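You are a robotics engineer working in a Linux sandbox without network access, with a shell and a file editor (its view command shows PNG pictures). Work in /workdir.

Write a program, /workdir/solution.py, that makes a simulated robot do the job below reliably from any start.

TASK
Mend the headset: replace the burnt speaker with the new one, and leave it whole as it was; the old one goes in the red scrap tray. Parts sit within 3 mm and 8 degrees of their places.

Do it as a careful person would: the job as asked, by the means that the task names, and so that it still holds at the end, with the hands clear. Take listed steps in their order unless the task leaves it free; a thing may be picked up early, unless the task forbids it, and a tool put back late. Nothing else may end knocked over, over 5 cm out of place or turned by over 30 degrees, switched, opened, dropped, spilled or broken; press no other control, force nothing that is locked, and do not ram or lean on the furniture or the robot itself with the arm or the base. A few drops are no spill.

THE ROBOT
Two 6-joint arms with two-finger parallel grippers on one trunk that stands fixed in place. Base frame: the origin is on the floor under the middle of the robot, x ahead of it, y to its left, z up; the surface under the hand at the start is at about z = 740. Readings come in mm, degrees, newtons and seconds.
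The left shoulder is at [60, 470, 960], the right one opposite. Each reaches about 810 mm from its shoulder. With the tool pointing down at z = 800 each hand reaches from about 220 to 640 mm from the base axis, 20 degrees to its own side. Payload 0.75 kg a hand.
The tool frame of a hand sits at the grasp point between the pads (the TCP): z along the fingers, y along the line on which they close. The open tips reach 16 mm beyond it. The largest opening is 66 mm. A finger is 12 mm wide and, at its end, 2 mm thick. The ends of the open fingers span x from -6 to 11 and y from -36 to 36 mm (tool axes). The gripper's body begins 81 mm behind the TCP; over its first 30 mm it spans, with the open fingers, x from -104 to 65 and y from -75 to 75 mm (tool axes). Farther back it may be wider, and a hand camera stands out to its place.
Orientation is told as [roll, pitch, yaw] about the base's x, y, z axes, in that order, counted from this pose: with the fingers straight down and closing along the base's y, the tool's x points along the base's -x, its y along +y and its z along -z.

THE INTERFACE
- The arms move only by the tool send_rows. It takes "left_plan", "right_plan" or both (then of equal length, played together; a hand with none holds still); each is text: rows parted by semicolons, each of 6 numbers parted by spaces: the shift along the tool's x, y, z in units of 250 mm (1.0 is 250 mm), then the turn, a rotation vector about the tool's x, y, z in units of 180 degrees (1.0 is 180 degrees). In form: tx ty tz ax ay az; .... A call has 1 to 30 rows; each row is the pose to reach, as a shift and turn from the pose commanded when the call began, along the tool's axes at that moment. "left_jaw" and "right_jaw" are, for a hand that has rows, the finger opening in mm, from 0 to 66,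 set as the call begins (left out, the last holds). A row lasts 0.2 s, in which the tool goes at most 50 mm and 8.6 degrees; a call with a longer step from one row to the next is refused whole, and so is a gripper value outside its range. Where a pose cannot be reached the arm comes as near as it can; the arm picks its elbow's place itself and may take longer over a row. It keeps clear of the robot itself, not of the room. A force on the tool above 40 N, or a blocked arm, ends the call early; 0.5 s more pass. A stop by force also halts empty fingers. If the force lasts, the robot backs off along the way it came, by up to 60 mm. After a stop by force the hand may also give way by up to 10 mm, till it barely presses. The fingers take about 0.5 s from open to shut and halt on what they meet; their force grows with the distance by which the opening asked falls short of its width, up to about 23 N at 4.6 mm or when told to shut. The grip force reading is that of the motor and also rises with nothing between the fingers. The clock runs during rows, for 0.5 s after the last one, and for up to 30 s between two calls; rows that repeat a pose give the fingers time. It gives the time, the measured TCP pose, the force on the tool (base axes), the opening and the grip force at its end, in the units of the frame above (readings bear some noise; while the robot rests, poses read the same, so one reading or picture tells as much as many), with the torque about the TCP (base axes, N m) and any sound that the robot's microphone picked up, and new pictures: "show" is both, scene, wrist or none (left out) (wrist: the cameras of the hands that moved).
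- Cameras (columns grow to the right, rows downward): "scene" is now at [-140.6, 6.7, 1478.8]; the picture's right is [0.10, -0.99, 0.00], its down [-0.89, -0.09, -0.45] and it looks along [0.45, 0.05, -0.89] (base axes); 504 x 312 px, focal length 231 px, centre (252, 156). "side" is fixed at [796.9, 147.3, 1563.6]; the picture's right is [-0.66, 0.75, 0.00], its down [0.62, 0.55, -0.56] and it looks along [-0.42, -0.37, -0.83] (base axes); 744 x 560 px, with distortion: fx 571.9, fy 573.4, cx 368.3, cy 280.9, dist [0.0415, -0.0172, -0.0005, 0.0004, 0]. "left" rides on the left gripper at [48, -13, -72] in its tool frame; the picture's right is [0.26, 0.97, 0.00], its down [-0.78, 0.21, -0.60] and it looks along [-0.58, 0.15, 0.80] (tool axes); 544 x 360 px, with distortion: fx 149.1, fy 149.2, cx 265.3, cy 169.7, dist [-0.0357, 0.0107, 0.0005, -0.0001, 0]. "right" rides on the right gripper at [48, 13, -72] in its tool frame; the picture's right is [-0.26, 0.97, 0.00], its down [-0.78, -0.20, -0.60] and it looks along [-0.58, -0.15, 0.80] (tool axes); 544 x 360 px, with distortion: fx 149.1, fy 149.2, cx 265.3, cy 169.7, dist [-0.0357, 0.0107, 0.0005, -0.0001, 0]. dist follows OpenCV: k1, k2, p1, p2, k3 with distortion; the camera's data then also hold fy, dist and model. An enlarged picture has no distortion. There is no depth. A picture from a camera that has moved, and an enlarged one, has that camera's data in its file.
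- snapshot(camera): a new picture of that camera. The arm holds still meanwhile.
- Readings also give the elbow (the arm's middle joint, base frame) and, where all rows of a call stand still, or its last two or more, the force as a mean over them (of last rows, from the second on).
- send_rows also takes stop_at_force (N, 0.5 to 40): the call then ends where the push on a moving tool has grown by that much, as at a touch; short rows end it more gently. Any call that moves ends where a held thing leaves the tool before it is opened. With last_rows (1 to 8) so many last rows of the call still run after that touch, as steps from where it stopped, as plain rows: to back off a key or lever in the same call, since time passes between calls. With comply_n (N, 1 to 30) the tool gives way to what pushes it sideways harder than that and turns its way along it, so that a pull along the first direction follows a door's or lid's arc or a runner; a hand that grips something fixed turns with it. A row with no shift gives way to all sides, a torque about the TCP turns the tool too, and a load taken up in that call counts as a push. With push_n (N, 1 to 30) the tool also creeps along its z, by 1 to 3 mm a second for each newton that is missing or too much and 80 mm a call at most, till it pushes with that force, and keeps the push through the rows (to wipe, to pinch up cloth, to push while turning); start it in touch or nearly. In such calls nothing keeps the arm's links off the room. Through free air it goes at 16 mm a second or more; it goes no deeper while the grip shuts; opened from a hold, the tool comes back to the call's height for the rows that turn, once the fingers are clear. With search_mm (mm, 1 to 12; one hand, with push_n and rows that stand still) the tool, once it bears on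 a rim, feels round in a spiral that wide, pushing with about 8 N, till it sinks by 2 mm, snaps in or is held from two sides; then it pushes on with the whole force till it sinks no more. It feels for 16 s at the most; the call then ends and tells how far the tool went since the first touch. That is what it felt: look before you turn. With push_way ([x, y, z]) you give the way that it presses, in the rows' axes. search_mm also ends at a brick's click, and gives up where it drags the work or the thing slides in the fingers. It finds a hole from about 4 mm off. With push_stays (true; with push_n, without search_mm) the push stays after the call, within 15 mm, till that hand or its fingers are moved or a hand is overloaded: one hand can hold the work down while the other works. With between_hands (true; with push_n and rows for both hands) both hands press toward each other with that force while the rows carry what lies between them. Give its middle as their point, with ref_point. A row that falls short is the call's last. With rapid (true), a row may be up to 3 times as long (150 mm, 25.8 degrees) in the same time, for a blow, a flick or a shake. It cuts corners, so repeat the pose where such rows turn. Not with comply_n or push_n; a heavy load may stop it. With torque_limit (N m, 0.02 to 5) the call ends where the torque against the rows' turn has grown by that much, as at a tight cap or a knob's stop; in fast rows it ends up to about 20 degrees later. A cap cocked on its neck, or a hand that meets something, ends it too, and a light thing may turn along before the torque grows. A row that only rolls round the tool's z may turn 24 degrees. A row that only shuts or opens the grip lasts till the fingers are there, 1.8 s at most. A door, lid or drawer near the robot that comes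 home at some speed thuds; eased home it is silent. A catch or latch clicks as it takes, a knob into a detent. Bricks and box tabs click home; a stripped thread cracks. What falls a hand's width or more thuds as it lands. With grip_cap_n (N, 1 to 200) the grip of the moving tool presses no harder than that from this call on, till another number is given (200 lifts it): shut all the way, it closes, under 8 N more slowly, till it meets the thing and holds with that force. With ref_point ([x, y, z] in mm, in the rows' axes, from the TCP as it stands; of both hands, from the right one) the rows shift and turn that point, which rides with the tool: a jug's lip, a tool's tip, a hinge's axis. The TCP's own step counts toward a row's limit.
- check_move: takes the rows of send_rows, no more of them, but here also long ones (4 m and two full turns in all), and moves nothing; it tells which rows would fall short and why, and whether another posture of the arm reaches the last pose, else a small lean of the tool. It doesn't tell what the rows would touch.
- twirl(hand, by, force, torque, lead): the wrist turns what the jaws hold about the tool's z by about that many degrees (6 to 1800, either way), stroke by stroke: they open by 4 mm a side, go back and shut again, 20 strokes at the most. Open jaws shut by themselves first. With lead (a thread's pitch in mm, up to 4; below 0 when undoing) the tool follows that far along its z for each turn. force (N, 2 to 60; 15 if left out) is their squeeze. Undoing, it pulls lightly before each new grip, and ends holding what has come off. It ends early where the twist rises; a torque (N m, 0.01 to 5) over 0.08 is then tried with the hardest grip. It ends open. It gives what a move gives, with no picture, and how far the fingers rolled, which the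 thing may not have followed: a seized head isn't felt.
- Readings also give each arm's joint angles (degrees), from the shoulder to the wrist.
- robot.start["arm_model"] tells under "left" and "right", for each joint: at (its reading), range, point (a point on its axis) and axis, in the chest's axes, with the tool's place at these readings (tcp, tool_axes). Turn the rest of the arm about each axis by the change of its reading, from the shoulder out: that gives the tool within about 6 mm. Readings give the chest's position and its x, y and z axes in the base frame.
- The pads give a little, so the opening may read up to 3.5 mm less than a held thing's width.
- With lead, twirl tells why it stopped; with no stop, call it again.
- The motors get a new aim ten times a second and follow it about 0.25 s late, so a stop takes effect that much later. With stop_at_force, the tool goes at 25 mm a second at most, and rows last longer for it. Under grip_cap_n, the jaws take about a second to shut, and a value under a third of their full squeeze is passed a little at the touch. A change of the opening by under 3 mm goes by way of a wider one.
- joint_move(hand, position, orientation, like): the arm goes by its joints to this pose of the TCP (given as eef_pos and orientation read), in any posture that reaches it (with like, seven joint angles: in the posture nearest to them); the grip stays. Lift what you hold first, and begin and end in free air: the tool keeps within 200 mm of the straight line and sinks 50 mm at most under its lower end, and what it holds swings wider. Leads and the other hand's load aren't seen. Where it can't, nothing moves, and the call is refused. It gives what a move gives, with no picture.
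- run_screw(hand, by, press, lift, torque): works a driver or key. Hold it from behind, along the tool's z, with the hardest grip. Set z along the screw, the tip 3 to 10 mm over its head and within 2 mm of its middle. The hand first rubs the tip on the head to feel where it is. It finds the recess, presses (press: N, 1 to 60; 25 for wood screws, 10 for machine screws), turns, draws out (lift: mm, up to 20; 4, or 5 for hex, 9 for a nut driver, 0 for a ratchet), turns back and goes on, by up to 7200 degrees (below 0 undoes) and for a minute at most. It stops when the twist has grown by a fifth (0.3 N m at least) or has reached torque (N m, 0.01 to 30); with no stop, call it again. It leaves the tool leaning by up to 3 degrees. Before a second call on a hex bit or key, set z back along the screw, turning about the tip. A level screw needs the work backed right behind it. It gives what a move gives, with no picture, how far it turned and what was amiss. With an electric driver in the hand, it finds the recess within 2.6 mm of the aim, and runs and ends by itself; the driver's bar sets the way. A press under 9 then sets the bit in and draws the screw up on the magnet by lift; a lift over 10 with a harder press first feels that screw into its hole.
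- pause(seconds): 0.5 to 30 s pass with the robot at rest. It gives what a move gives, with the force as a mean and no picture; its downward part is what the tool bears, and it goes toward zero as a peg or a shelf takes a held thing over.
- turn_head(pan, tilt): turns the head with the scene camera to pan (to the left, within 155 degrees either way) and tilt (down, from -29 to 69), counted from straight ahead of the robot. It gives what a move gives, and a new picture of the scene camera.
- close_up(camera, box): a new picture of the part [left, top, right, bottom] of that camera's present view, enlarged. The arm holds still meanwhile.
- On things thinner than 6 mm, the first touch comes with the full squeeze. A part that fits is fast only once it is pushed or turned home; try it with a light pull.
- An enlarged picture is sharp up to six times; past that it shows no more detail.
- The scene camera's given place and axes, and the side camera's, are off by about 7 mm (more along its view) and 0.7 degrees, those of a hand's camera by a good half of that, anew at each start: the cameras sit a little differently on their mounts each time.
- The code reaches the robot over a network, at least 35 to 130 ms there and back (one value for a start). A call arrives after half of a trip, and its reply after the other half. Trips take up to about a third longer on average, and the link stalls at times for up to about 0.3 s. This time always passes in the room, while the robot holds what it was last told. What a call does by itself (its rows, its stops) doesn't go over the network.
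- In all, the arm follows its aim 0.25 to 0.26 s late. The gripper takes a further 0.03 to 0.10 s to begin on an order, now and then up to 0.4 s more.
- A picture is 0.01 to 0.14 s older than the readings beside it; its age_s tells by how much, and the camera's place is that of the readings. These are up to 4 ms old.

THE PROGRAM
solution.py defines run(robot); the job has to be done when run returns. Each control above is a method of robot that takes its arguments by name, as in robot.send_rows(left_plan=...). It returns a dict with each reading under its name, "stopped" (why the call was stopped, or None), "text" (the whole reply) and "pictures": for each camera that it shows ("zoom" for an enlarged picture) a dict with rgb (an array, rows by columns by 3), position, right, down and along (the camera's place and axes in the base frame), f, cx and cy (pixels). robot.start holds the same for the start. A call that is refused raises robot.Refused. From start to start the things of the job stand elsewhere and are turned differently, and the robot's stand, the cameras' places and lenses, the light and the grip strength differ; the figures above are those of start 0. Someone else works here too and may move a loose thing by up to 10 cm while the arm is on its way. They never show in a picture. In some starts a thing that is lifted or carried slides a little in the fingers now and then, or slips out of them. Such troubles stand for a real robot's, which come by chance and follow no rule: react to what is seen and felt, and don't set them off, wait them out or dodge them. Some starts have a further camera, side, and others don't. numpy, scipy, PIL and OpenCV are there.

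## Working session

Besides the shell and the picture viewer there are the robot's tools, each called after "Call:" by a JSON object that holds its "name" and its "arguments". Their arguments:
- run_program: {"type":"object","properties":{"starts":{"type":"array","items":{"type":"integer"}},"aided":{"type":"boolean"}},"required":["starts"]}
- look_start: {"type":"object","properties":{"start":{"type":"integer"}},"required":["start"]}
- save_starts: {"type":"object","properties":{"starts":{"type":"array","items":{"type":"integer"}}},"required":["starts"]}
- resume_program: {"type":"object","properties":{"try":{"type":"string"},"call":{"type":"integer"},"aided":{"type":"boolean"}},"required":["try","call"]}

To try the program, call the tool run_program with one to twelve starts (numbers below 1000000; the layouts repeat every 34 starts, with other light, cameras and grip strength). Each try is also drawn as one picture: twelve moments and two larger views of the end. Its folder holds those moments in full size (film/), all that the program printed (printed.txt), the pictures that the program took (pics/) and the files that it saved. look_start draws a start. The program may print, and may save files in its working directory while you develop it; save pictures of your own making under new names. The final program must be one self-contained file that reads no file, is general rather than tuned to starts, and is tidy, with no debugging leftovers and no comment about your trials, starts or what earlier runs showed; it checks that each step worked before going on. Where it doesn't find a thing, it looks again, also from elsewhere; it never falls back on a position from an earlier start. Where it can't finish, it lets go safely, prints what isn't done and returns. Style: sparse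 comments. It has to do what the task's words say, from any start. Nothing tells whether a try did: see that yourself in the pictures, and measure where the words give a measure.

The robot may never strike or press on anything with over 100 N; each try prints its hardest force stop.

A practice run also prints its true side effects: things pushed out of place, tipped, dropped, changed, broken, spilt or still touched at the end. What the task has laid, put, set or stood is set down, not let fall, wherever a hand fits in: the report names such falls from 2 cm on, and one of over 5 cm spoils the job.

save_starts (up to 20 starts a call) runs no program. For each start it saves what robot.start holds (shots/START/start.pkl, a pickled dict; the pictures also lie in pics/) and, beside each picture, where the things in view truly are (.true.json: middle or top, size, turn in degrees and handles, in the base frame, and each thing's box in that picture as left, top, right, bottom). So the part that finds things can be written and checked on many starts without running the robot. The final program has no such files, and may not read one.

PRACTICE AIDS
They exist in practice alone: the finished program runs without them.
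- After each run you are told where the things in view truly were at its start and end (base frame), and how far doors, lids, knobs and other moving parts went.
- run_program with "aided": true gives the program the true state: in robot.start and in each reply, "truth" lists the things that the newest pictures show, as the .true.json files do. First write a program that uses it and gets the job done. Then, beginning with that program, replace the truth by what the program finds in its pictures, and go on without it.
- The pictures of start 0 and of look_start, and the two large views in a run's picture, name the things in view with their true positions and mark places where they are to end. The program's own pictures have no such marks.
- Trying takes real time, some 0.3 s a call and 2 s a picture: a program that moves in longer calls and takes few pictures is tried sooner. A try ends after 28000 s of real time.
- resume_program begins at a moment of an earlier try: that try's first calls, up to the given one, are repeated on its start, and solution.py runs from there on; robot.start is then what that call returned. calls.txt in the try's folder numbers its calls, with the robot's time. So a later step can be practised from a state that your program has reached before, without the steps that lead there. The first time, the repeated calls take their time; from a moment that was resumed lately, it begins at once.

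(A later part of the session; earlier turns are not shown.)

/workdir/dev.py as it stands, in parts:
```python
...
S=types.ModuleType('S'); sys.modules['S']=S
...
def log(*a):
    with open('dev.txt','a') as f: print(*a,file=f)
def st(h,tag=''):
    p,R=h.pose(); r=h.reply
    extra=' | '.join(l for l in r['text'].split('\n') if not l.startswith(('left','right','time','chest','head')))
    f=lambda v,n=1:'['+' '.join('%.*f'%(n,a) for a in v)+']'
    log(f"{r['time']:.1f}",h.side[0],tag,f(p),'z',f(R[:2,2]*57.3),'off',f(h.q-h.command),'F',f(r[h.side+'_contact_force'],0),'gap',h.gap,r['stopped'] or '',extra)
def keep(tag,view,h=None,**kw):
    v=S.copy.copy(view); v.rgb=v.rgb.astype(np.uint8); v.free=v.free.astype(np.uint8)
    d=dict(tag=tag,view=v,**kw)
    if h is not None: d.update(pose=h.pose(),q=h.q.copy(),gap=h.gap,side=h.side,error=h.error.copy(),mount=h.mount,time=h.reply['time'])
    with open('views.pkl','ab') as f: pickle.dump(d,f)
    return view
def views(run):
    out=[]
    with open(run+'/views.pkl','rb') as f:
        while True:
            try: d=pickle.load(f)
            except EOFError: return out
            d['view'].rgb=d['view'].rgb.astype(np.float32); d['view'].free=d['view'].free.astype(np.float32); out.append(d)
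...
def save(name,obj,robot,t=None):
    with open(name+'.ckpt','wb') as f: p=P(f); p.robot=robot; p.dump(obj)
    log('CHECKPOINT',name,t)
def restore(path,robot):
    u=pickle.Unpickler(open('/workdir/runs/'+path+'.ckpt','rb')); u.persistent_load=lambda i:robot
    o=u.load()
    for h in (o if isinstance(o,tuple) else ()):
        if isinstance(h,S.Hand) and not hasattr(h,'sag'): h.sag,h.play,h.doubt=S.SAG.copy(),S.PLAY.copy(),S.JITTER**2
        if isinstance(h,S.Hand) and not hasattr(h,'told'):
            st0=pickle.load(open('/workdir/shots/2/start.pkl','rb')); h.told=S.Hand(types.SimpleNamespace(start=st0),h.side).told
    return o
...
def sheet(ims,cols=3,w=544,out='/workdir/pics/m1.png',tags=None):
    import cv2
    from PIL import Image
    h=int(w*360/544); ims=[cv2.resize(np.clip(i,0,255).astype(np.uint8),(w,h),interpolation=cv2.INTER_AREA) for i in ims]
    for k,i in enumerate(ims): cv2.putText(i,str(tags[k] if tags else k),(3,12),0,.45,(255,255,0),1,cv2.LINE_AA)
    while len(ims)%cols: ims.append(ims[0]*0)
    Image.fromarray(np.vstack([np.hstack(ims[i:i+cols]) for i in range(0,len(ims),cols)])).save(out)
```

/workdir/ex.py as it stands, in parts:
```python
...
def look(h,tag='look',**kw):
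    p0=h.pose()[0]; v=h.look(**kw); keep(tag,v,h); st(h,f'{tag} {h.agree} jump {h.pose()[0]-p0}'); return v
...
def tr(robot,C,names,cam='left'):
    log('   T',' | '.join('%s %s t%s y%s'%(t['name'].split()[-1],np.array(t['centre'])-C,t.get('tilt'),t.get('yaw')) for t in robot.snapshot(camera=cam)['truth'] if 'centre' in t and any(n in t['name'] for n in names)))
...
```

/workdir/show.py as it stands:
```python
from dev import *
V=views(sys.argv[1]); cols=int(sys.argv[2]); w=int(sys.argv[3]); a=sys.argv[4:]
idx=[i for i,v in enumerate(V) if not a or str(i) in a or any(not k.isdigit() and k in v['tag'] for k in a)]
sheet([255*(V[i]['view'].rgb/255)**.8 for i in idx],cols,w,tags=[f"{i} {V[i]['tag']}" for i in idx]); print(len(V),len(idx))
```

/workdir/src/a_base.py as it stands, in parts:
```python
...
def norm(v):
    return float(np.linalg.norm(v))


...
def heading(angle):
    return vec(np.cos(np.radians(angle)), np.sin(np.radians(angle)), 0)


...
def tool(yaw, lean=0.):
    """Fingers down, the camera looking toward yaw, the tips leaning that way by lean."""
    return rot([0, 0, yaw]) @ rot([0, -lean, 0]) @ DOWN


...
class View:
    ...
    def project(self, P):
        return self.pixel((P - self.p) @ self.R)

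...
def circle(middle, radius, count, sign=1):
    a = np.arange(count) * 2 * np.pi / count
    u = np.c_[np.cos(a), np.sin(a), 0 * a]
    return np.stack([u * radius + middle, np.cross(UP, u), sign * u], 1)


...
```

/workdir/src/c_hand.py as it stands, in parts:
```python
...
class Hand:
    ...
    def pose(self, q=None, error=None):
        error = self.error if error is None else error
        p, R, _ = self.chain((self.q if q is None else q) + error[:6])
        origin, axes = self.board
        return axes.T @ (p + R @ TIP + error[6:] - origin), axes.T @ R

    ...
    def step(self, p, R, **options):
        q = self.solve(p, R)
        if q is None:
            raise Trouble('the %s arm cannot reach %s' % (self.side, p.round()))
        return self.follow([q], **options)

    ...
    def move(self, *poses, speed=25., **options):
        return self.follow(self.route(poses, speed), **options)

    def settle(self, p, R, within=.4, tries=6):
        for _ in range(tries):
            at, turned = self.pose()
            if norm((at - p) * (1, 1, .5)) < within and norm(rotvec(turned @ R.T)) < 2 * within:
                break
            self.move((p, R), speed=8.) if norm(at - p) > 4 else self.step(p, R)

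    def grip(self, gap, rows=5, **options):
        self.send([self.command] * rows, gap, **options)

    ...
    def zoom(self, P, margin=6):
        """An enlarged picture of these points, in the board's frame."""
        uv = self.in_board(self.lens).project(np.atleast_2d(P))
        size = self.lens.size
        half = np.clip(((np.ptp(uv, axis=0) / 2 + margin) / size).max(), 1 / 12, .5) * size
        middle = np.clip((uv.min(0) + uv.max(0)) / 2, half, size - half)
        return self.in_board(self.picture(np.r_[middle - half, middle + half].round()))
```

View /workdir/pics/m1.png

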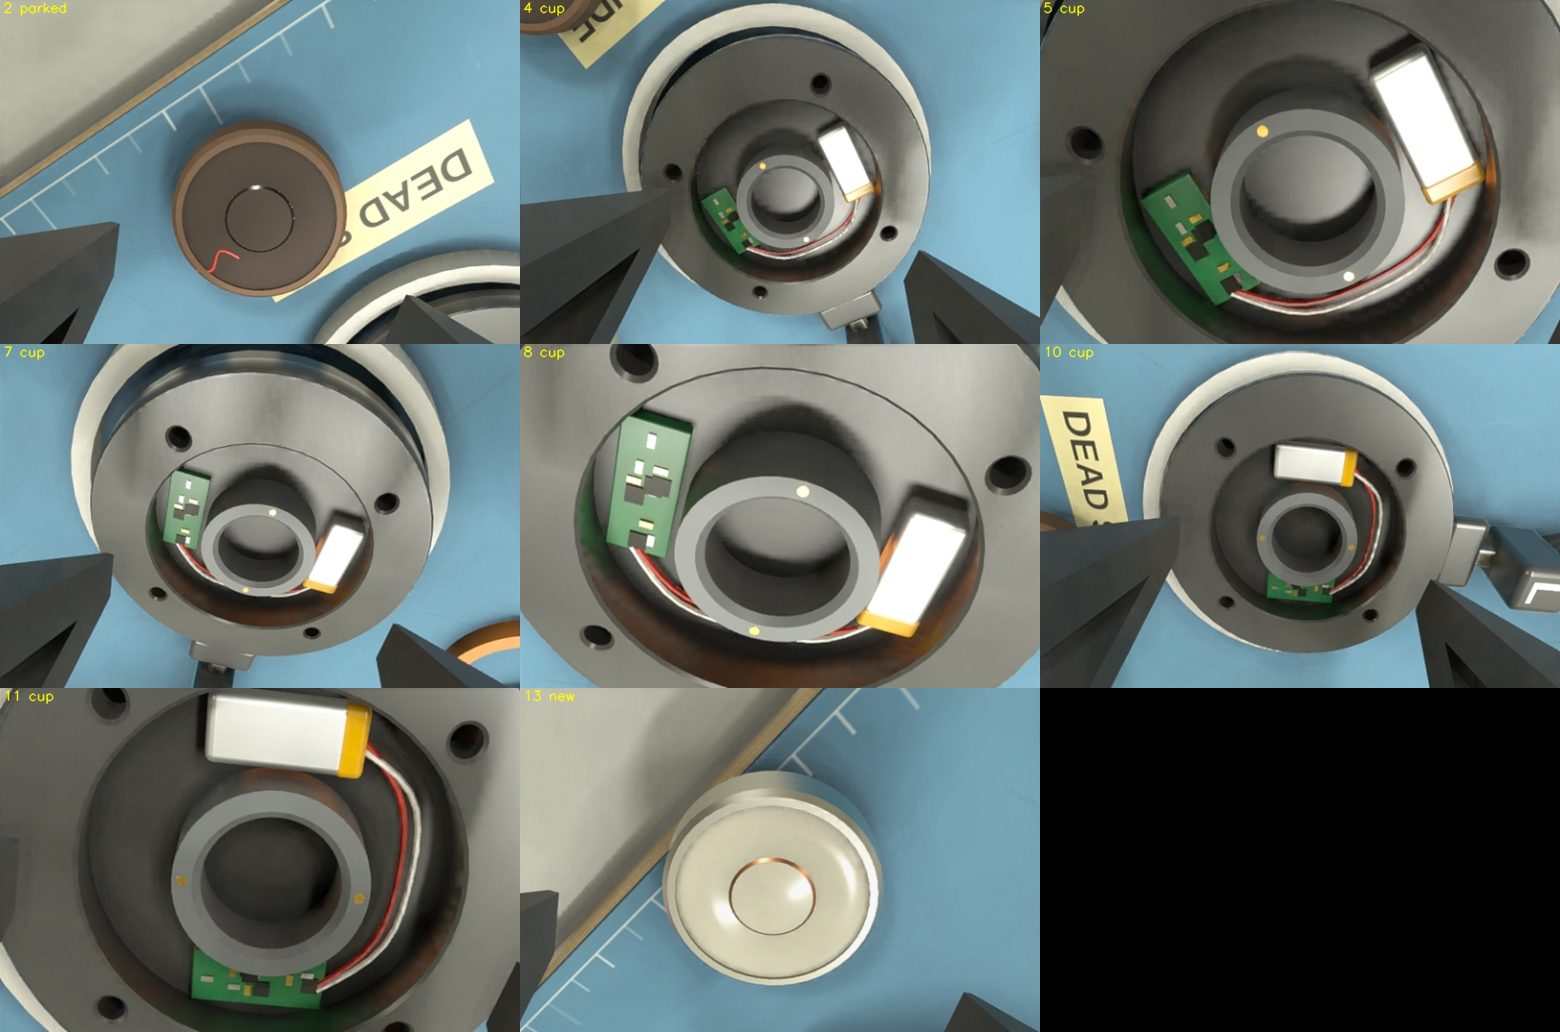

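```bash
cd /workdir
tail -1 runs/026_start2/calls.txt
cat >> ex.py <<'E'
def tp(robot,C,name,near=None,cam='left'):
    c=[np.array(t['centre'])-C for t in robot.snapshot(camera=cam)['truth'] if name in t['name'] and 'centre' in t]
    return min(c,key=lambda p:0 if near is None else norm((p-near)[:2]))
def lower(h,p,T,z1,step=2.5,stop=2.5,tag='down'):
    z=h.pose()[0][2]
    while z>z1:
        z=max(z1,z-step); h.step(vec(p[0],p[1],z),T,free=False); st(h,f'{tag} {z:.1f}')
        if h.pose()[0][2]>z+stop: break
def put(robot,h,C,name,goal,T,z0,z1,gap,stop=2.5):
    p=h.pose()[0]; h.move((p*(1,1,0)+UP*812,h.pose()[1]),(goal+UP*812,T),(goal+UP*(z0+4),T)); look(h)
    h.settle(goal+UP*z0,T)
    d=(tp(robot,C,name,goal)-h.pose()[0])*(1,1,0); log('offset',d)
    h.settle(goal-d+UP*z0,T); keep('hand',h.zoom(circle(UP*774,48,12)[:,0]),h); tr(robot,C,[name])
    lower(h,goal-d,T,z1,stop=stop); tr(robot,C,[name]); keep('hand',h.zoom(circle(UP*774,48,12)[:,0]),h)
    h.step(h.pose()[0],T,free=False)
    h.grip(gap); st(h,'open'); h.move((h.pose()[0]*(1,1,0)+UP*800,T),speed=8); look(h); keep('done',h.zoom(circle(UP*774,48,12)[:,0]),h); tr(robot,C,[name])
def take(robot,h,C,name,P,T,z,gap,cap=12):
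    p=h.pose()[0]; h.move((p*(1,1,0)+UP*812,h.pose()[1]),(P+UP*812,T),(P+UP*(z+22),T),jaw=gap); look(h)
    h.settle(P+UP*(z+15),T); h.move((P+UP*z,T),speed=3); st(h,'at'); h.grip(0,grip_cap_n=cap); st(h,'grip')
E
cat > solution.py <<'E'
import sys; sys.path.insert(0,'/workdir')
from ex import *
def run(robot):
    L,R,C=restore('026_start2/a',robot); h=L; c=vec(2,2,0)
    try:
        T=tool(-60,10)
        take(robot,h,C,'new',vec(-100.5,-105,0)+heading(-60)*.5,T,759.5,54)
        put(robot,h,C,'new',c,T,786,766,50)
        T=tool(-45)
        take(robot,h,C,'gasket',vec(36,103,0),T,753.5,58,10)
        put(robot,h,C,'gasket',c,T,786,768,54)
        save('a',(L,R,C),robot,h.reply['time'])
        take(robot,h,C,'plate',vec(-48.5,99,0),T,757,62,15)
        put(robot,h,C,'plate',c,T,790,768,58)
    finally: save('z',(L,R,C),robot,h.reply['time'])
E
```

```text
465 398.3 s close_up
```

Call:
{"name": "resume_program", "arguments": {"try": "runs/026_start2", "call": 465, "aided": true}}

```text
start 2: the program ran to its end; ended at 494 s after 116 calls; force stops 0; side effects: none; picture: runs/027_start2/film.png
truly, at the start (base frame, mm): new speaker middle [324.0, -85.0, 758.0], turned -99.0 degrees; red dust screen middle [423.0, 20.0, 777.0], turned -90.0 degrees; black ear pad middle [423.0, 20.0, 780.0], turned -90.0 degrees; scrap top [312.0, -232.0, 755.0], turned -158.0 degrees; red scrap tray middle [312.0, -232.0, 760.0], turned -158.0 degrees; black headset middle [482.0, -49.0, 772.0], turned -90.0 degrees; blue project board middle [452.0, 2.0, 765.0], turned -90.0 degrees
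truly, at the end (base frame, mm): new speaker middle [424.0, 21.0, 770.0], turned -94.0 degrees; orange gasket middle [424.0, 21.0, 775.0], turned -82.0 degrees; blue speaker plate middle [424.0, 22.0, 775.0], turned -91.0 degrees; white pin middle [557.0, 157.0, 762.0], turned -176.0 degrees; white pin middle [557.0, 197.0, 762.0], turned -74.0 degrees; white pin middle [535.0, 171.0, 760.0], turned 155.0 degrees; red dust screen middle [366.0, 206.0, 755.0], turned -91.0 degrees; black ear pad middle [464.0, 208.0, 764.0], turned -89.0 degrees; burnt speaker middle [340.0, 1.0, 758.0], turned -87.0 degrees; scrap top [312.0, -232.0, 755.0], turned -158.0 degrees; blue project board middle [452.0, 2.0, 765.0], turned -90.0 degrees; black headset middle [482.0, -49.0, 774.0], turned -91.0 degrees; red scrap tray middle [312.0, -232.0, 760.0], turned -158.0 degrees; headset leaflet middle [782.0, -58.0, 873.0], turned -85.0 degrees; green t-shirt middle [619.0, -472.0, 773.0]; yellow basket middle [632.0, -466.0, 770.0], turned -90.0 degrees
```

```bash
cd /workdir && d=$(ls -d runs/* | tail -1); cat $d/dev.txt | cut -c1-170; python3 show.py $d 3 520 hand done
```

```text
400.3 l look (77, 133) jump [-0.08  0.25 -0.24] [-98.2 -102.2 778.3] z [4.8 -8.4] off [0.0 0.7 0.3 -0.0 0.0 -0.1] F [1 -2 1] gap 53.4  
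406.0 l at [-100.9 -103.5 757.6] z [4.7 -8.2] off [0.1 0.4 0.3 0.1 0.2 -0.0] F [0 0 1] gap 53.4  
408.4 l grip [-100.9 -103.1 754.1] z [4.8 -8.2] off [0.1 0.6 0.4 0.0 -0.1 -0.0] F [2 -3 4] gap 38.7  
411.4 l look (153, 212) jump [0.62 0.66 1.27] [5.2 5.7 790.8] z [5.0 -8.4] off [-0.2 0.3 0.3 -0.2 0.1 0.1] F [2 -1 2] gap 38.7  
offset [ 2.56 -1.39  0.  ]
   T speaker [  2.   0. 789.] t0 y-98.0
421.9 l down 784.4 [-0.6 3.4 784.5] z [4.9 -8.6] off [0.2 0.3 0.3 -0.2 -0.0 0.1] F [0 -0 -0] gap 38.7  
422.6 l down 781.9 [-0.7 3.8 781.7] z [4.9 -8.6] off [0.2 0.2 0.4 -0.0 -0.1 0.2] F [0 -0 1] gap 38.7  
423.4 l down 779.4 [0.7 1.4 780.3] z [5.1 -8.8] off [-0.1 0.6 0.6 -0.1 0.2 -0.0] F [-3 4 1] gap 38.7  
424.1 l down 776.9 [0.9 1.0 780.1] z [5.2 -8.9] off [0.3 2.3 -0.4 -0.1 0.3 0.2] F [3 -4 -2] gap 38.7  
   T speaker [  3.  -1. 782.] t0 y-98.0
426.6 l open [1.8 -0.4 780.8] z [5.1 -8.9] off [0.2 0.4 1.0 0.0 -0.4 0.0] F [-3 3 -0] gap 49.9  
428.2 l look (154, 215) jump [-0.04  0.41  0.12] [2.9 -1.8 802.3] z [5.1 -9.0] off [-0.1 2.2 1.2 0.1 -0.5 -0.1] F [0 0 -3] gap 49.9  
   T speaker [  1.   2. 770.] t0 y-96.0
430.9 l look (127, 170) jump [ 0.45  0.5  -0.56] [34.5 103.5 775.9] z [-0.2 0.1] off [0.4 0.1 0.5 -0.0 0.1 0.2] F [-1 -0 1] gap 57.8  
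438.1 l at [34.0 103.8 752.6] z [-0.1 -0.2] off [-0.1 -0.0 0.7 0.0 -0.4 -0.3] F [-1 0 3] gap 57.8  
440.7 l grip [36.3 106.4 752.3] z [-0.1 0.1] off [-0.3 0.2 0.4 -0.2 -0.1 -0.1] F [-1 2 6] gap 45.6  
443.3 l look (146, 207) jump [-0.57 -0.16  0.27] [-2.7 2.0 786.2] z [-0.3 0.2] off [0.2 -0.1 1.4 -0.1 -0.8 0.2] F [2 -1 1] gap 45.6  
offset [ 3.21 -1.12  0.  ]
   T gasket [  2.   2. 790.] t0 y-87.0
454.3 l down 785.1 [-3.2 4.7 781.6] z [-0.3 0.3] off [-0.1 0.2 0.9 -0.1 -0.2 0.2] F [2 -2 1] gap 45.6  
455.0 l down 782.6 [-2.5 4.1 780.9] z [-0.2 0.2] off [0.2 0.2 1.5 -0.1 -0.2 0.5] F [-5 5 1] gap 45.6  
455.8 l down 780.1 [0.1 1.5 780.1] z [0.4 -0.5] off [0.2 0.1 1.3 -0.1 -0.6 -0.0] F [2 -2 1] gap 45.6  
456.5 l down 777.6 [-0.3 2.3 777.9] z [0.3 -0.3] off [0.2 0.1 1.2 -0.1 -0.6 -0.3] F [-4 2 2] gap 45.6  
457.3 l down 775.1 [0.2 1.5 777.7] z [0.4 -0.5] off [0.2 -0.1 1.1 -0.1 -0.5 -0.3] F [-0 -1 2] gap 45.6  
   T gasket [  3.   1. 780.] t0 y-88.0
460.1 l open [0.8 2.1 774.7] z [-0.2 0.1] off [0.1 0.7 0.7 -0.0 -0.0 -0.2] F [-3 4 1] gap 53.4  
461.9 l look (167, 232) jump [-0.03  0.14  0.29] [1.9 0.9 800.2] z [0.0 -0.2] off [-0.2 2.7 0.3 0.2 0.1 -0.2] F [0 0 -2] gap 53.4  
   T gasket [  3.   1. 777.] t6 y-87.0
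CHECKPOINT a 461.9
464.6 l look (91, 146) jump [ 0.03  0.41 -0.03] [-49.3 99.0 778.8] z [0.0 0.2] off [0.3 0.3 0.1 -0.1 0.1 0.3] F [0 0 2] gap 61.5  
471.9 l at [-48.6 99.3 756.3] z [-0.2 0.1] off [-0.2 0.5 -0.1 0.1 0.3 -0.1] F [1 -1 2] gap 61.5  
473.8 l grip [-48.5 99.8 755.2] z [0.1 0.1] off [-0.2 0.5 0.2 -0.1 -0.2 0.1] F [1 -1 10] gap 50.7  
476.4 l look (155, 220) jump [ 0.18 -0.26 -0.32] [-1.0 2.7 792.4] z [0.1 -0.1] off [-0.0 -0.5 1.9 -0.0 -1.0 0.1] F [0 -2 0] gap 50.7  
offset [ 1.79 -0.49  0.  ]
   T plate [  2.   3. 791.] t0 y-92.0
487.1 l down 786.3 [2.2 1.7 783.3] z [0.0 0.1] off [0.1 0.9 0.2 -0.2 0.1 -0.1] F [-5 7 -0] gap 50.7  
487.9 l down 783.8 [0.7 1.9 782.9] z [0.1 0.1] off [-0.2 2.5 0.0 -0.2 -0.1 0.4] F [5 -6 -2] gap 50.7  
488.6 l down 781.3 [0.0 2.0 782.9] z [0.1 0.0] off [0.3 2.0 0.4 -0.2 -0.1 0.2] F [4 -6 -0] gap 50.7  
489.4 l down 778.8 [0.3 1.4 782.2] z [0.1 -0.3] off [0.2 -0.4 0.6 0.0 -0.3 0.0] F [1 0 14] gap 50.4  
   T plate [  2.   1. 784.] t1 y-92.0
492.0 l open [-0.5 0.0 779.5] z [-0.0 0.2] off [-0.0 0.7 0.4 -0.0 0.0 -0.0] F [-1 3 0] gap 57.3  
493.5 l look (167, 230) jump [-0.06  0.12  0.35] [1.2 -1.9 801.4] z [0.2 -0.2] off [0.2 2.6 0.3 -0.1 -0.0 0.3] F [3 -3 -1] gap 57.3  
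   T plate [  1.   2. 775.] t0 y-91.0
CHECKPOINT z 493.5
18 9
```

View /workdir/pics/m1.png

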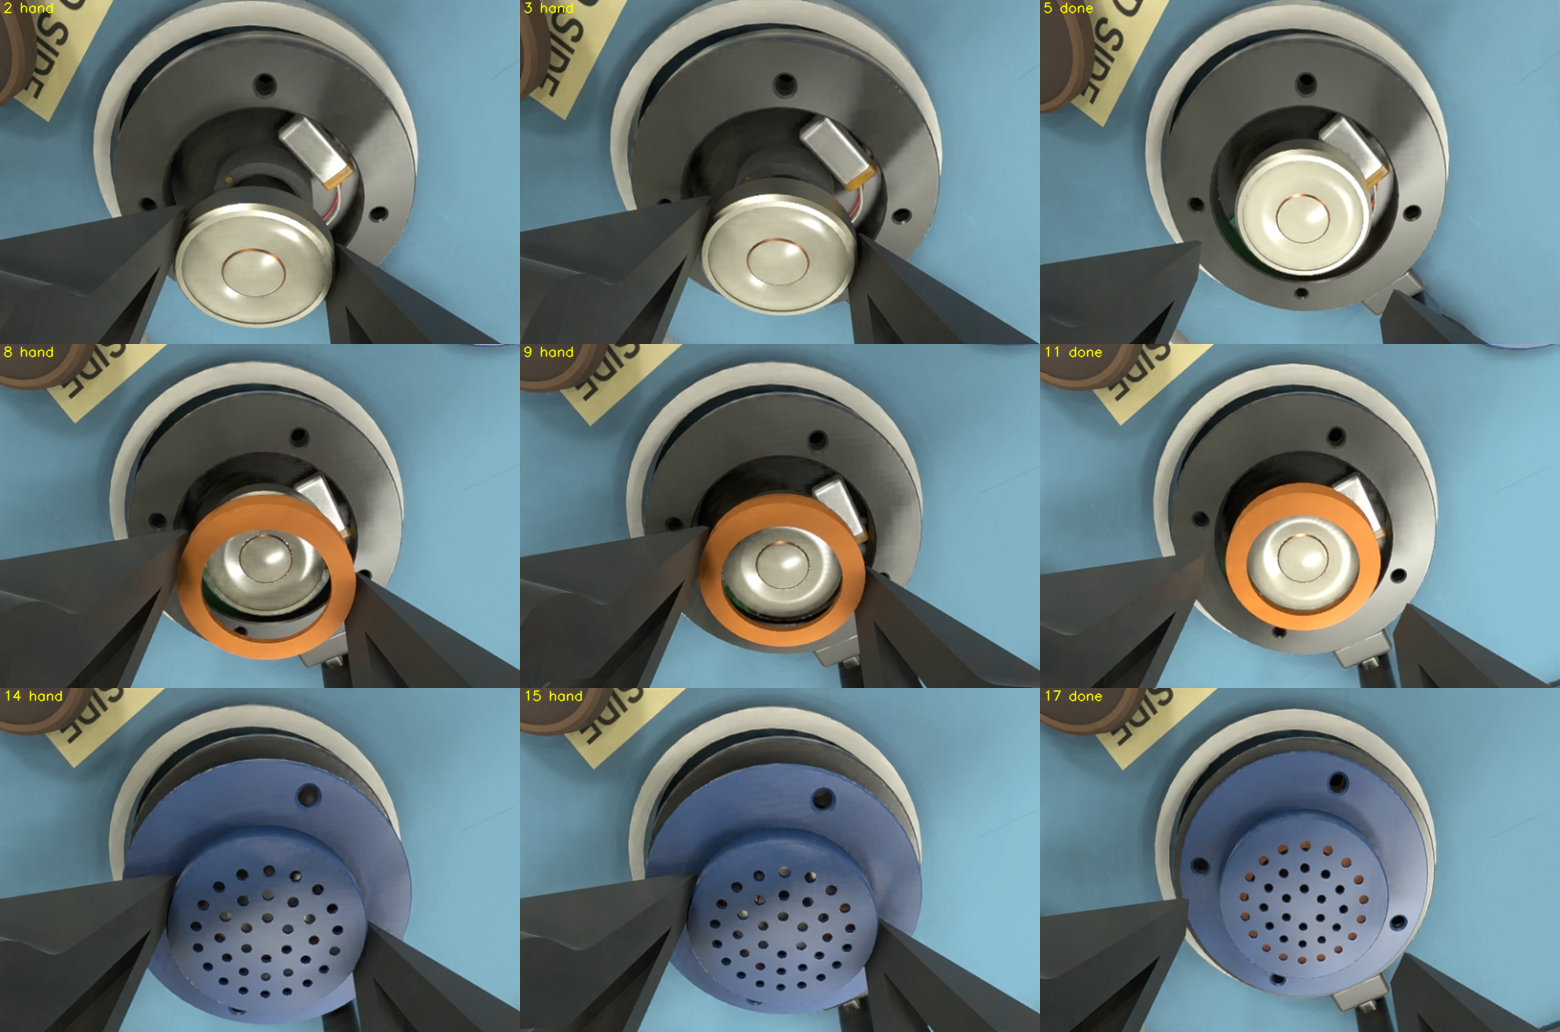

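```bash
cd /workdir
tail -1 runs/027_start2/calls.txt
cat > solution.py <<'E'
import sys; sys.path.insert(0,'/workdir')
from ex import *
def run(robot):
    L,R,C=restore('027_start2/z',robot); h=L; c=vec(1,1.5,0)
    try:
      for hole,az,yaw,mode in ((176.5,135,-45,'press'),(136.5,45,45,'push')):
        T=tool(-40,18); H=vec(134.4,hole,0)+heading(-40)*2
        take(robot,h,C,'pin',H,T,766.5,18,15); keep('grip',h.zoom(h.pose()[0]),h)
        h.move((h.pose()[0]+UP*22,T),speed=3); st(h,'up'); keep('hand',h.zoom(h.pose()[0]),h); tr(robot,C,['pin'])
        T=tool(yaw,18); A=c+heading(az)*32.5
        h.move((h.pose()[0]*(1,1,0)+UP*812,h.pose()[1]),(A+UP*812,T),(A+UP*797,T)); look(h)
        h.settle(A+UP*793,T); d=tp(robot,C,'pin',A)-h.pose()[0]; log('offset',d); d[2]=0
        h.settle(A-d+UP*790,T); st(h,'over'); keep('over',h.zoom([h.pose()[0],A+UP*771]),h); tr(robot,C,['pin','plate'])
        h.move((A-d+UP*779,T),speed=1.5,free=False); st(h,'in'); keep('in',h.zoom([h.pose()[0],A+UP*771]),h); tr(robot,C,['pin','plate'])
        if mode=='push':
            for z in (774,769,764):
                h.move((A-d+UP*z,T),speed=2,free=False); st(h,'push'); tr(robot,C,['pin','plate'])
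                if 'click' in h.reply['text']: break
            h.step(h.pose()[0],T,free=False)
        h.grip(18); h.move((A-d+UP*797,T),speed=6); st(h,'off'); keep('left',h.zoom(A+UP*777),h); tr(robot,C,['pin','plate'])
        if mode=='press':
            T=tool(yaw,0); h.move((A+UP*797,T),jaw=0); look(h); h.settle(A+UP*792,T); keep('press',h.zoom(A+UP*777),h)
            for z in (783,779,775,770,765):
                h.move((A+UP*z,T),speed=2,free=False); st(h,'press'); tr(robot,C,['pin','plate'])
                if 'click' in h.reply['text']: break
            h.move((A+UP*800,T),speed=6,jaw=18); keep('left',h.zoom(A+UP*777),h); tr(robot,C,['pin','plate'])
    finally: save('z',(L,R,C),robot,h.reply['time'])
E
```

```text
581 493.9 s snapshot
```

Call:
{"name": "resume_program", "arguments": {"try": "runs/027_start2", "call": 581, "aided": true}}

```text
start 2: the program ran to its end; ended at 585 s after 97 calls; force stops 0; side effects: none; picture: runs/028_start2/film.png
truly, at the start (base frame, mm): new speaker middle [324.0, -85.0, 758.0], turned -99.0 degrees; red dust screen middle [423.0, 20.0, 777.0], turned -90.0 degrees; black ear pad middle [423.0, 20.0, 780.0], turned -90.0 degrees; scrap top [312.0, -232.0, 755.0], turned -158.0 degrees; red scrap tray middle [312.0, -232.0, 760.0], turned -158.0 degrees; black headset middle [482.0, -49.0, 772.0], turned -90.0 degrees; blue project board middle [452.0, 2.0, 765.0], turned -90.0 degrees
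truly, at the end (base frame, mm): new speaker middle [425.0, 21.0, 770.0], turned -101.0 degrees; orange gasket middle [425.0, 21.0, 775.0], turned -92.0 degrees; blue speaker plate middle [424.0, 21.0, 775.0], turned -104.0 degrees; white pin middle [450.0, 41.0, 781.0], turned -86.0 degrees; white pin middle [327.0, 58.0, 755.0], turned 50.0 degrees; white pin middle [535.0, 171.0, 760.0], turned 155.0 degrees; red dust screen middle [366.0, 206.0, 755.0], turned -91.0 degrees; black ear pad middle [464.0, 208.0, 764.0], turned -89.0 degrees; burnt speaker middle [340.0, 1.0, 758.0], turned -87.0 degrees; scrap top [312.0, -232.0, 755.0], turned -158.0 degrees; blue project board middle [452.0, 2.0, 765.0], turned -90.0 degrees; black headset middle [482.0, -49.0, 774.0], turned -91.0 degrees; red scrap tray middle [312.0, -232.0, 760.0], turned -158.0 degrees; headset leaflet middle [782.0, -58.0, 873.0], turned -85.0 degrees; green t-shirt middle [619.0, -472.0, 773.0]; yellow basket middle [632.0, -466.0, 770.0], turned -90.0 degrees
```

```bash
cd /workdir && d=$(ls -d runs/* | tail -1); cat $d/dev.txt | sed 's/pin \[1[13][1-4]\. *[0-9]*\. 76[02]\.\] t0 y-*[0-9.]*//g' | cut -c1-170; python3 show.py $d 4 400 grip hand over in left press
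```

```text
497.6 l look (75, 122) jump [0.54 1.24 0.38] [138.1 181.8 787.8] z [13.5 -10.8] off [-0.3 0.3 -0.0 -0.5 0.3 0.1] F [1 -1 1] gap 17.3  
505.5 l at [135.8 173.8 766.5] z [13.7 -11.6] off [-0.2 0.6 0.0 -0.0 0.0 0.1] F [0 0 2] gap 17.3  
507.4 l grip [136.8 174.7 766.5] z [13.8 -11.7] off [-0.3 0.6 0.0 0.2 -0.1 -0.5] F [0 1 4] gap 7.7  
510.1 l up [137.1 172.0 790.7] z [14.2 -11.8] off [-0.0 2.2 1.1 -0.1 -0.8 0.0] F [1 0 -2] gap 7.7  
   T  |  | pin [135. 174. 787.] t0 y-73.0 | 
513.4 l look (151, 231) jump [-1.14 -0.21  0.05] [-25.2 22.0 798.8] z [12.5 -12.6] off [0.1 0.3 -0.0 -0.0 0.1 0.3] F [1 -1 2] gap 7.7  
offset [-1.4   3.15 -4.33]
523.3 l over [-20.8 21.1 791.2] z [12.7 -12.5] off [-0.1 0.2 0.9 -0.0 -0.2 -0.0] F [-2 3 0] gap 7.7  
   T plate [  3.  -2. 778.] t5 y-96.0 |  | pin [-22.  24. 787.] t1 y-78.0 | 
526.2 l in [-19.5 19.7 784.8] z [13.0 -13.0] off [0.1 -0.4 0.2 -0.1 -0.2 0.0] F [-2 3 10] gap 7.7  
   T plate [  2.   0. 785.] t15 y-95.0 |  | pin [-21.  23. 782.] t7 y-77.0 | 
529.8 l off [-20.5 21.1 796.2] z [12.7 -12.4] off [0.2 2.2 0.8 -0.4 -0.2 0.1] F [0 -0 -2] gap 17.8  
   T plate [  3.  -1. 778.] t5 y-96.0 |  | pin [-27.  21. 781.] t94 y42.0 | 
531.5 l look (157, 221) jump [ 0.25 -0.57 -0.77] [-22.5 24.6 794.7] z [-0.1 -0.1] off [0.1 0.3 1.3 -0.1 -0.6 -0.0] F [-3 4 1] gap 0.0  
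536.7 l press [-21.6 23.6 785.4] z [0.3 -0.2] off [0.2 0.1 1.3 -0.2 -0.3 0.1] F [-3 3 2] gap 0.0  
   T plate [  3.  -1. 778.] t5 y-96.0 |  | pin [-27.  21. 781.] t94 y42.0 | 
538.5 l press [-20.6 22.4 781.2] z [0.3 -0.2] off [0.2 0.5 0.6 -0.3 0.0 0.1] F [-1 0 1] gap 0.0  
   T plate [  3.  -1. 778.] t5 y-96.0 |  | pin [-27.  21. 781.] t94 y42.0 | 
540.3 l press [-21.8 24.1 775.5] z [-0.0 0.0] off [0.1 0.5 -0.0 -0.1 0.1 -0.1] F [-2 -0 7] gap 0.0  
   T plate [  2.   0. 784.] t14 y-95.0 |  | pin [-28.  20. 776.] t76 y35.0 | 
541.9 l press [-21.8 23.8 775.3] z [-0.0 -0.1] off [0.1 0.0 -0.1 -0.1 0.6 0.2] F [-4 3 11] gap 0.0  
   T plate [  2.   0. 784.] t14 y-95.0 |  | pin [-28.  20. 776.] t76 y35.0 | 
544.1 l press [-21.5 23.2 775.3] z [0.1 -0.2] off [0.1 -0.5 -0.1 0.1 0.9 0.4] F [-6 6 18] gap 0.0  
   T plate [  3.   0. 785.] t15 y-95.0 |  | pin [-28.  20. 776.] t75 y35.0 | 
   T plate [  3.  -1. 778.] t5 y-99.0 |  | pin [-96.  38. 755.] t90 y42.0 | 
549.3 l look (118, 137) jump [1.34 0.79 0.13] [135.3 140.4 789.2] z [13.5 -11.0] off [-0.1 -0.2 1.2 -0.3 -0.1 0.2] F [-2 0 1] gap 18.1  
556.4 l at [134.1 136.0 766.1] z [13.1 -11.1] off [-0.1 0.3 0.1 -0.0 0.7 0.2] F [-3 2 5] gap 17.9  
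558.5 l grip [136.0 136.0 765.9] z [13.4 -11.3] off [-0.2 0.4 0.1 -0.0 0.2 -0.3] F [-2 3 4] gap 7.8  
561.2 l up [136.8 134.9 788.1] z [13.7 -11.6] off [-0.1 2.4 0.8 0.1 -0.1 -0.0] F [0 -0 -2] gap 7.8  
   T  | pin [136. 136. 785.] t2 y-171.0 | pin [-96.  38. 755.] t90 y50.0 | 
565.5 l look (97, 125) jump [-1.24  0.07 -0.2 ] [19.1 25.6 792.1] z [11.5 12.6] off [-0.1 0.4 0.9 0.1 -0.1 0.1] F [-4 5 1] gap 7.8  
offset [ 0.21  0.76 -3.3 ]
570.7 l over [24.1 23.6 789.7] z [12.5 12.3] off [-0.1 0.4 0.9 0.2 -0.3 0.2] F [-3 4 0] gap 7.8  
   T plate [  3.  -1. 778.] t5 y-99.0 | pin [ 25.  24. 786.] t1 y-86.0 | pin [-96.  38. 755.] t90 y50.0 | 
573.4 l in [24.2 23.7 783.9] z [12.9 12.4] off [-0.0 -0.3 0.4 -0.2 -0.0 -0.1] F [-4 5 10] gap 7.8  
   T plate [  3.   1. 775.] t0 y-100.0 | pin [ 24.  24. 781.] t2 y-86.0 | pin [-96.  38. 755.] t90 y50.0 | 
575.7 l push [26.0 21.8 783.9] z [13.3 11.9] off [-0.0 -0.6 0.9 -0.4 0.0 -0.2] F [-3 1 11] gap 7.8  
   T plate [  3.   0. 775.] t0 y-101.0 | pin [ 26.  22. 781.] t2 y-86.0 | pin [-96.  38. 755.] t90 y50.0 | 
578.3 l push [28.2 19.3 780.6] z [13.6 11.4] off [0.1 -0.5 0.2 -0.3 -0.1 -0.1] F [-1 0 12] gap 7.8  
   T plate [  2.   0. 775.] t0 y-105.0 | pin [ 28.  20. 781.] t1 y-86.0 | pin [-96.  38. 755.] t90 y50.0 | 
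581.1 l push [28.6 20.0 775.8] z [13.8 11.5] off [-0.1 -0.7 -0.2 -0.6 -0.3 0.0] F [0 -2 12] gap 7.7  
   T plate [  2.   0. 775.] t0 y-105.0 | pin [ 28.  21. 781.] t3 y-86.0 | pin [-96.  38. 755.] t90 y51.0 | 
585.3 l off [23.9 25.1 794.4] z [12.3 12.7] off [-0.2 2.6 -0.0 0.2 -0.2 -0.3] F [3 -3 -2] gap 17.5  
   T plate [  1.   1. 775.] t0 y-104.0 | pin [ 27.  21. 781.] t0 y-86.0 | pin [-96.  38. 755.] t90 y50.0 | 
CHECKPOINT z 585.3
17 12
```

View /workdir/pics/m1.png

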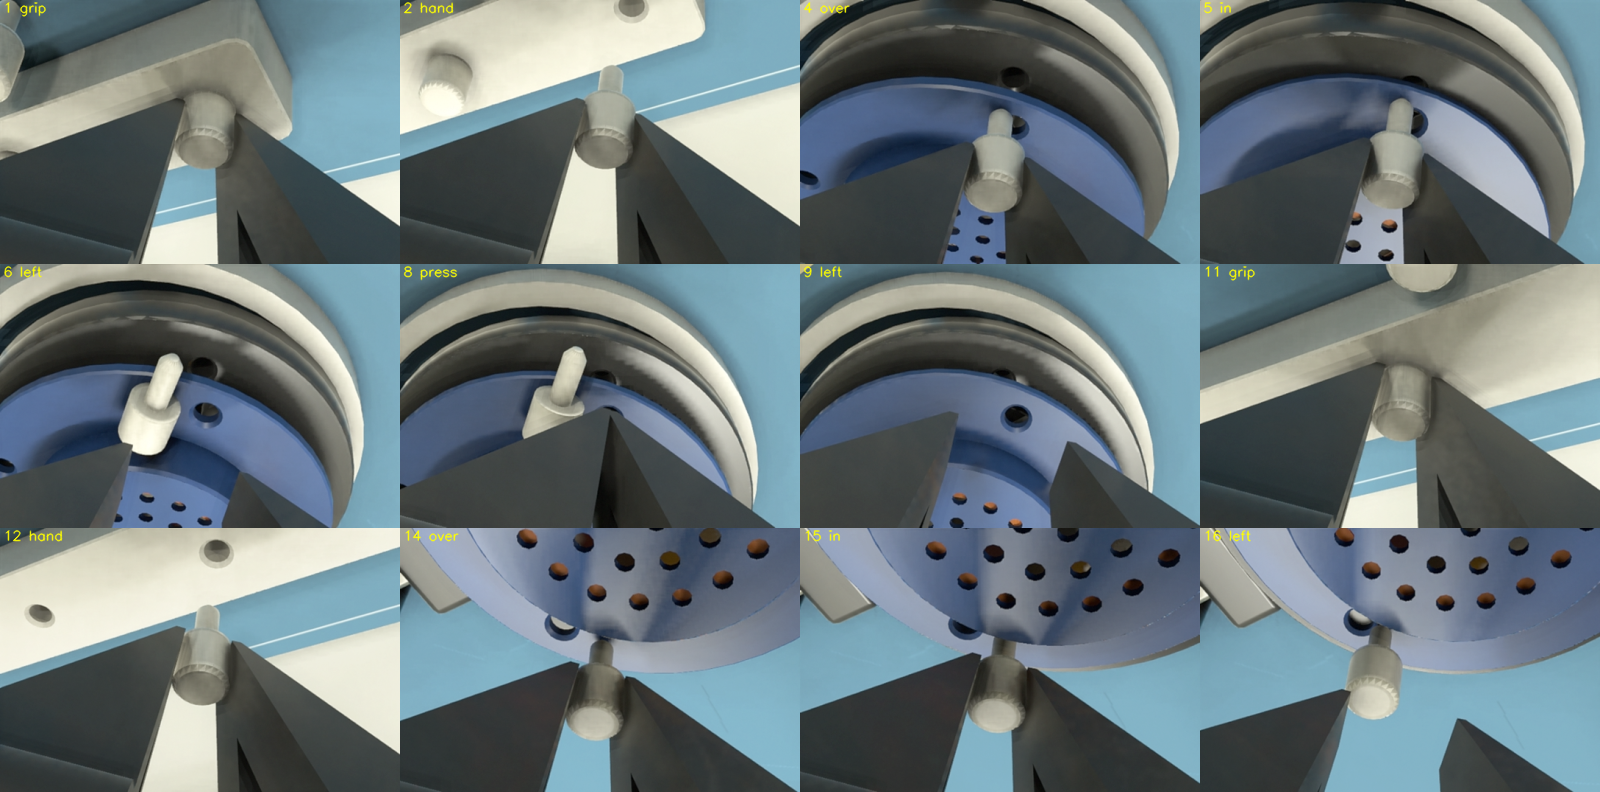

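```bash
cd /workdir && python3 - <<'E'
from dev import *
V=views('runs/028_start2')
ims=[]
for i in (0,3):
    v=V[i]['view']; uv=v.project(S.vec(0,0,775)); x,y=int(uv[0]),int(uv[1]); print(x,y)
    x=np.clip(x,110,544-110); y=np.clip(y,73,360-73)
    ims.append(v.rgb[y-73:y+73,x-110:x+110])
sheet(ims,2,700)
E
sed -n 580,612p runs/028_start2/calls.txt | tr '\n' ';'
```

```text
-237 22
260 154
580 494.3 s close_up;581 494.4 s snapshot;582 497.6 s send_rows;583 497.6 s snapshot;584 498.9 s send_rows;585 499.9 s send_rows;586 500.9 s send_rows;587 501.6 s send_rows;588 502.4 s send_rows;589 503.3 s send_rows;590 505.5 s send_rows;591 507.4 s send_rows;592 507.5 s close_up;593 510.1 s send_rows;594 510.1 s close_up;595 510.2 s snapshot;596 513.4 s send_rows;597 513.4 s snapshot;598 514.6 s send_rows;599 515.3 s send_rows;600 516.1 s send_rows;601 516.8 s send_rows;602 517.5 s send_rows;603 518.3 s send_rows;604 518.4 s snapshot;605 519.3 s send_rows;606 520.1 s send_rows;607 520.8 s send_rows;608 521.6 s send_rows;609 522.3 s send_rows;610 523.3 s send_rows;611 523.3 s close_up;612 523.4 s snapshot;
```

View /workdir/pics/m1.png

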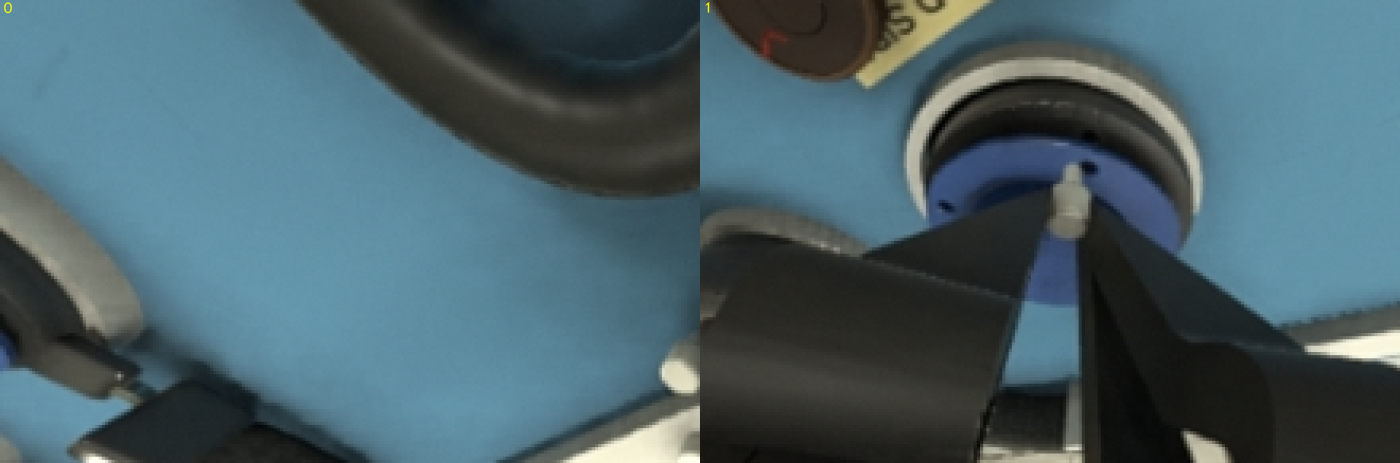

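```bash
cd /workdir && ls runs/028_start2 runs/028_start2/pics | head -60 | tr '\n' ' '; cat > solution.py <<'E'
import sys; sys.path.insert(0,'/workdir')
from ex import *
def run(robot):
    for cam in ('side','scene'): tr(robot,vec(423,20,0),['plate','gasket','speaker'],cam)
E
```

```text
runs/028_start2: calls.txt dev.txt film film.png pics printed.txt solution.py views.pkl z.ckpt  runs/028_start2/pics: 642_left.json 642_left.png 644_left.json 644_left.png 653_zoom.json 653_zoom.png 655_zoom.json 655_zoom.png 656_left.json 656_left.png 658_left.json 658_left.png 665_left.json 665_left.png 673_zoom.json 673_zoom.png 674_left.json 674_left.png 676_zoom.json 676_zoom.png 677_left.json 677_left.png 680_zoom.json 680_zoom.png 681_left.json 681_left.png 683_left.json 683_left.png 688_zoom.json 688_zoom.png 690_left.json 690_left.png 692_left.json 692_left.png 694_left.json 694_left.png 696_left.json 696_left.png 698_left.json 698_left.png 700_zoom.json 700_zoom.png 701_left.json 701_left.png 704_left.json 704_left.png 713_zoom.json 713_zoom.png 
```

Call:
{"name": "resume_program", "arguments": {"try": "runs/028_start2", "call": 595, "aided": true}}

```text
start 2: the program ran to its end; ended at 510 s after 2 calls; force stops 0; side effects: hp pin3 is still touched; picture: runs/029_start2/film.png
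truly, at the start (base frame, mm): new speaker middle [324.0, -85.0, 758.0], turned -99.0 degrees; red dust screen middle [423.0, 20.0, 777.0], turned -90.0 degrees; black ear pad middle [423.0, 20.0, 780.0], turned -90.0 degrees; scrap top [312.0, -232.0, 755.0], turned -158.0 degrees; red scrap tray middle [312.0, -232.0, 760.0], turned -158.0 degrees; black headset middle [482.0, -49.0, 772.0], turned -90.0 degrees; blue project board middle [452.0, 2.0, 765.0], turned -90.0 degrees
truly, at the end (base frame, mm): blue speaker plate middle [426.0, 19.0, 778.0], turned -94.0 degrees; white pin middle [557.0, 77.0, 762.0], turned -90.0 degrees; white pin middle [557.0, 157.0, 762.0], turned -176.0 degrees; white pin middle [558.0, 194.0, 787.0], turned -73.0 degrees; white pin middle [535.0, 171.0, 760.0], turned 155.0 degrees; red dust screen middle [366.0, 206.0, 755.0], turned -91.0 degrees; black ear pad middle [464.0, 208.0, 764.0], turned -89.0 degrees; burnt speaker middle [340.0, 1.0, 758.0], turned -87.0 degrees; scrap top [312.0, -232.0, 755.0], turned -158.0 degrees; blue project board middle [452.0, 2.0, 765.0], turned -90.0 degrees; red scrap tray middle [312.0, -232.0, 760.0], turned -158.0 degrees; black headset middle [482.0, -49.0, 774.0], turned -91.0 degrees; blue t-shirt middle [619.0, 464.0, 773.0]; cream basket middle [632.0, 470.0, 770.0], turned -90.0 degrees; headset leaflet middle [782.0, -58.0, 873.0], turned -85.0 degrees; green t-shirt middle [619.0, -472.0, 773.0]
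```

Call:
{"name": "resume_program", "arguments": {"try": "runs/027_start2", "call": 581, "aided": true}}

```text
start 2: the program ran to its end; ended at 495 s after 2 calls; force stops 0; side effects: none; picture: runs/030_start2/film.png
truly, at the start (base frame, mm): new speaker middle [324.0, -85.0, 758.0], turned -99.0 degrees; red dust screen middle [423.0, 20.0, 777.0], turned -90.0 degrees; black ear pad middle [423.0, 20.0, 780.0], turned -90.0 degrees; scrap top [312.0, -232.0, 755.0], turned -158.0 degrees; red scrap tray middle [312.0, -232.0, 760.0], turned -158.0 degrees; black headset middle [482.0, -49.0, 772.0], turned -90.0 degrees; blue project board middle [452.0, 2.0, 765.0], turned -90.0 degrees
truly, at the end (base frame, mm): new speaker middle [424.0, 21.0, 770.0], turned -95.0 degrees; orange gasket middle [426.0, 18.0, 778.0], turned -82.0 degrees; blue speaker plate middle [426.0, 19.0, 778.0], turned -94.0 degrees; white pin middle [557.0, 157.0, 762.0], turned -176.0 degrees; white pin middle [557.0, 197.0, 762.0], turned -74.0 degrees; white pin middle [535.0, 171.0, 760.0], turned 155.0 degrees; red dust screen middle [366.0, 206.0, 755.0], turned -91.0 degrees; black ear pad middle [464.0, 208.0, 764.0], turned -89.0 degrees; burnt speaker middle [340.0, 1.0, 758.0], turned -87.0 degrees; scrap top [312.0, -232.0, 755.0], turned -158.0 degrees; blue project board middle [452.0, 2.0, 765.0], turned -90.0 degrees; black headset middle [482.0, -49.0, 774.0], turned -91.0 degrees; red scrap tray middle [312.0, -232.0, 760.0], turned -158.0 degrees; headset leaflet middle [782.0, -58.0, 873.0], turned -85.0 degrees; green t-shirt middle [619.0, -472.0, 773.0]; yellow basket middle [632.0, -466.0, 770.0], turned -90.0 degrees
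```

```bash
cd /workdir
cat > solution.py <<'E'
import sys; sys.path.insert(0,'/workdir')
from ex import *
def run(robot):
    L,R,C=restore('022_start2/b',robot); h=L; c=vec(0.5,1,0)
    try:
      for hole,az,yaw,mode in ((176.5,135,-45,'press'),):
        T=tool(-40,18); H=vec(134.4,hole,0)+heading(-40)*2
        take(robot,h,C,'pin',H,T,766.5,18,15); keep('grip',h.zoom(h.pose()[0]),h)
        h.move((h.pose()[0]+UP*22,T),speed=3); st(h,'up'); keep('hand',h.zoom(h.pose()[0]),h); tr(robot,C,['pin'])
        T=tool(yaw,18); A=c+heading(az)*32.5
        h.move((h.pose()[0]*(1,1,0)+UP*812,h.pose()[1]),(A+UP*812,T),(A+UP*797,T)); look(h)
        h.settle(A+UP*793,T); d=tp(robot,C,'pin',A)-h.pose()[0]; log('offset',d); d[2]=0
        h.settle(A-d+UP*788,T); st(h,'over'); keep('over',h.zoom([h.pose()[0],A+UP*771]),h); tr(robot,C,['pin','plate'])
        h.move((A-d+UP*779,T),speed=1.5,free=False); st(h,'in'); keep('in',h.zoom([h.pose()[0],A+UP*771]),h); tr(robot,C,['pin','plate'])
        save('a',(L,R,C,A-d),robot,h.reply['time'])
        h.grip(18); h.move((A-d+UP*797,T),speed=6); st(h,'off'); keep('left',h.zoom(A+UP*777),h); tr(robot,C,['pin','plate'])
        if mode=='press':
            T=tool(yaw,0); h.move((A+UP*797,T),jaw=0); look(h); h.settle(A+UP*792,T); keep('press',h.zoom(A+UP*777),h)
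            for z in (783,779,775,770,765):
                h.move((A+UP*z,T),speed=2,free=False); st(h,'press'); tr(robot,C,['pin','plate'])
                if 'click' in h.reply['text']: break
            h.move((A+UP*800,T),speed=6,jaw=18); keep('left',h.zoom(A+UP*777),h); tr(robot,C,['pin','plate'])
    finally: save('z',(L,R,C),robot,h.reply['time'])
E
```

```text
(no output)
```

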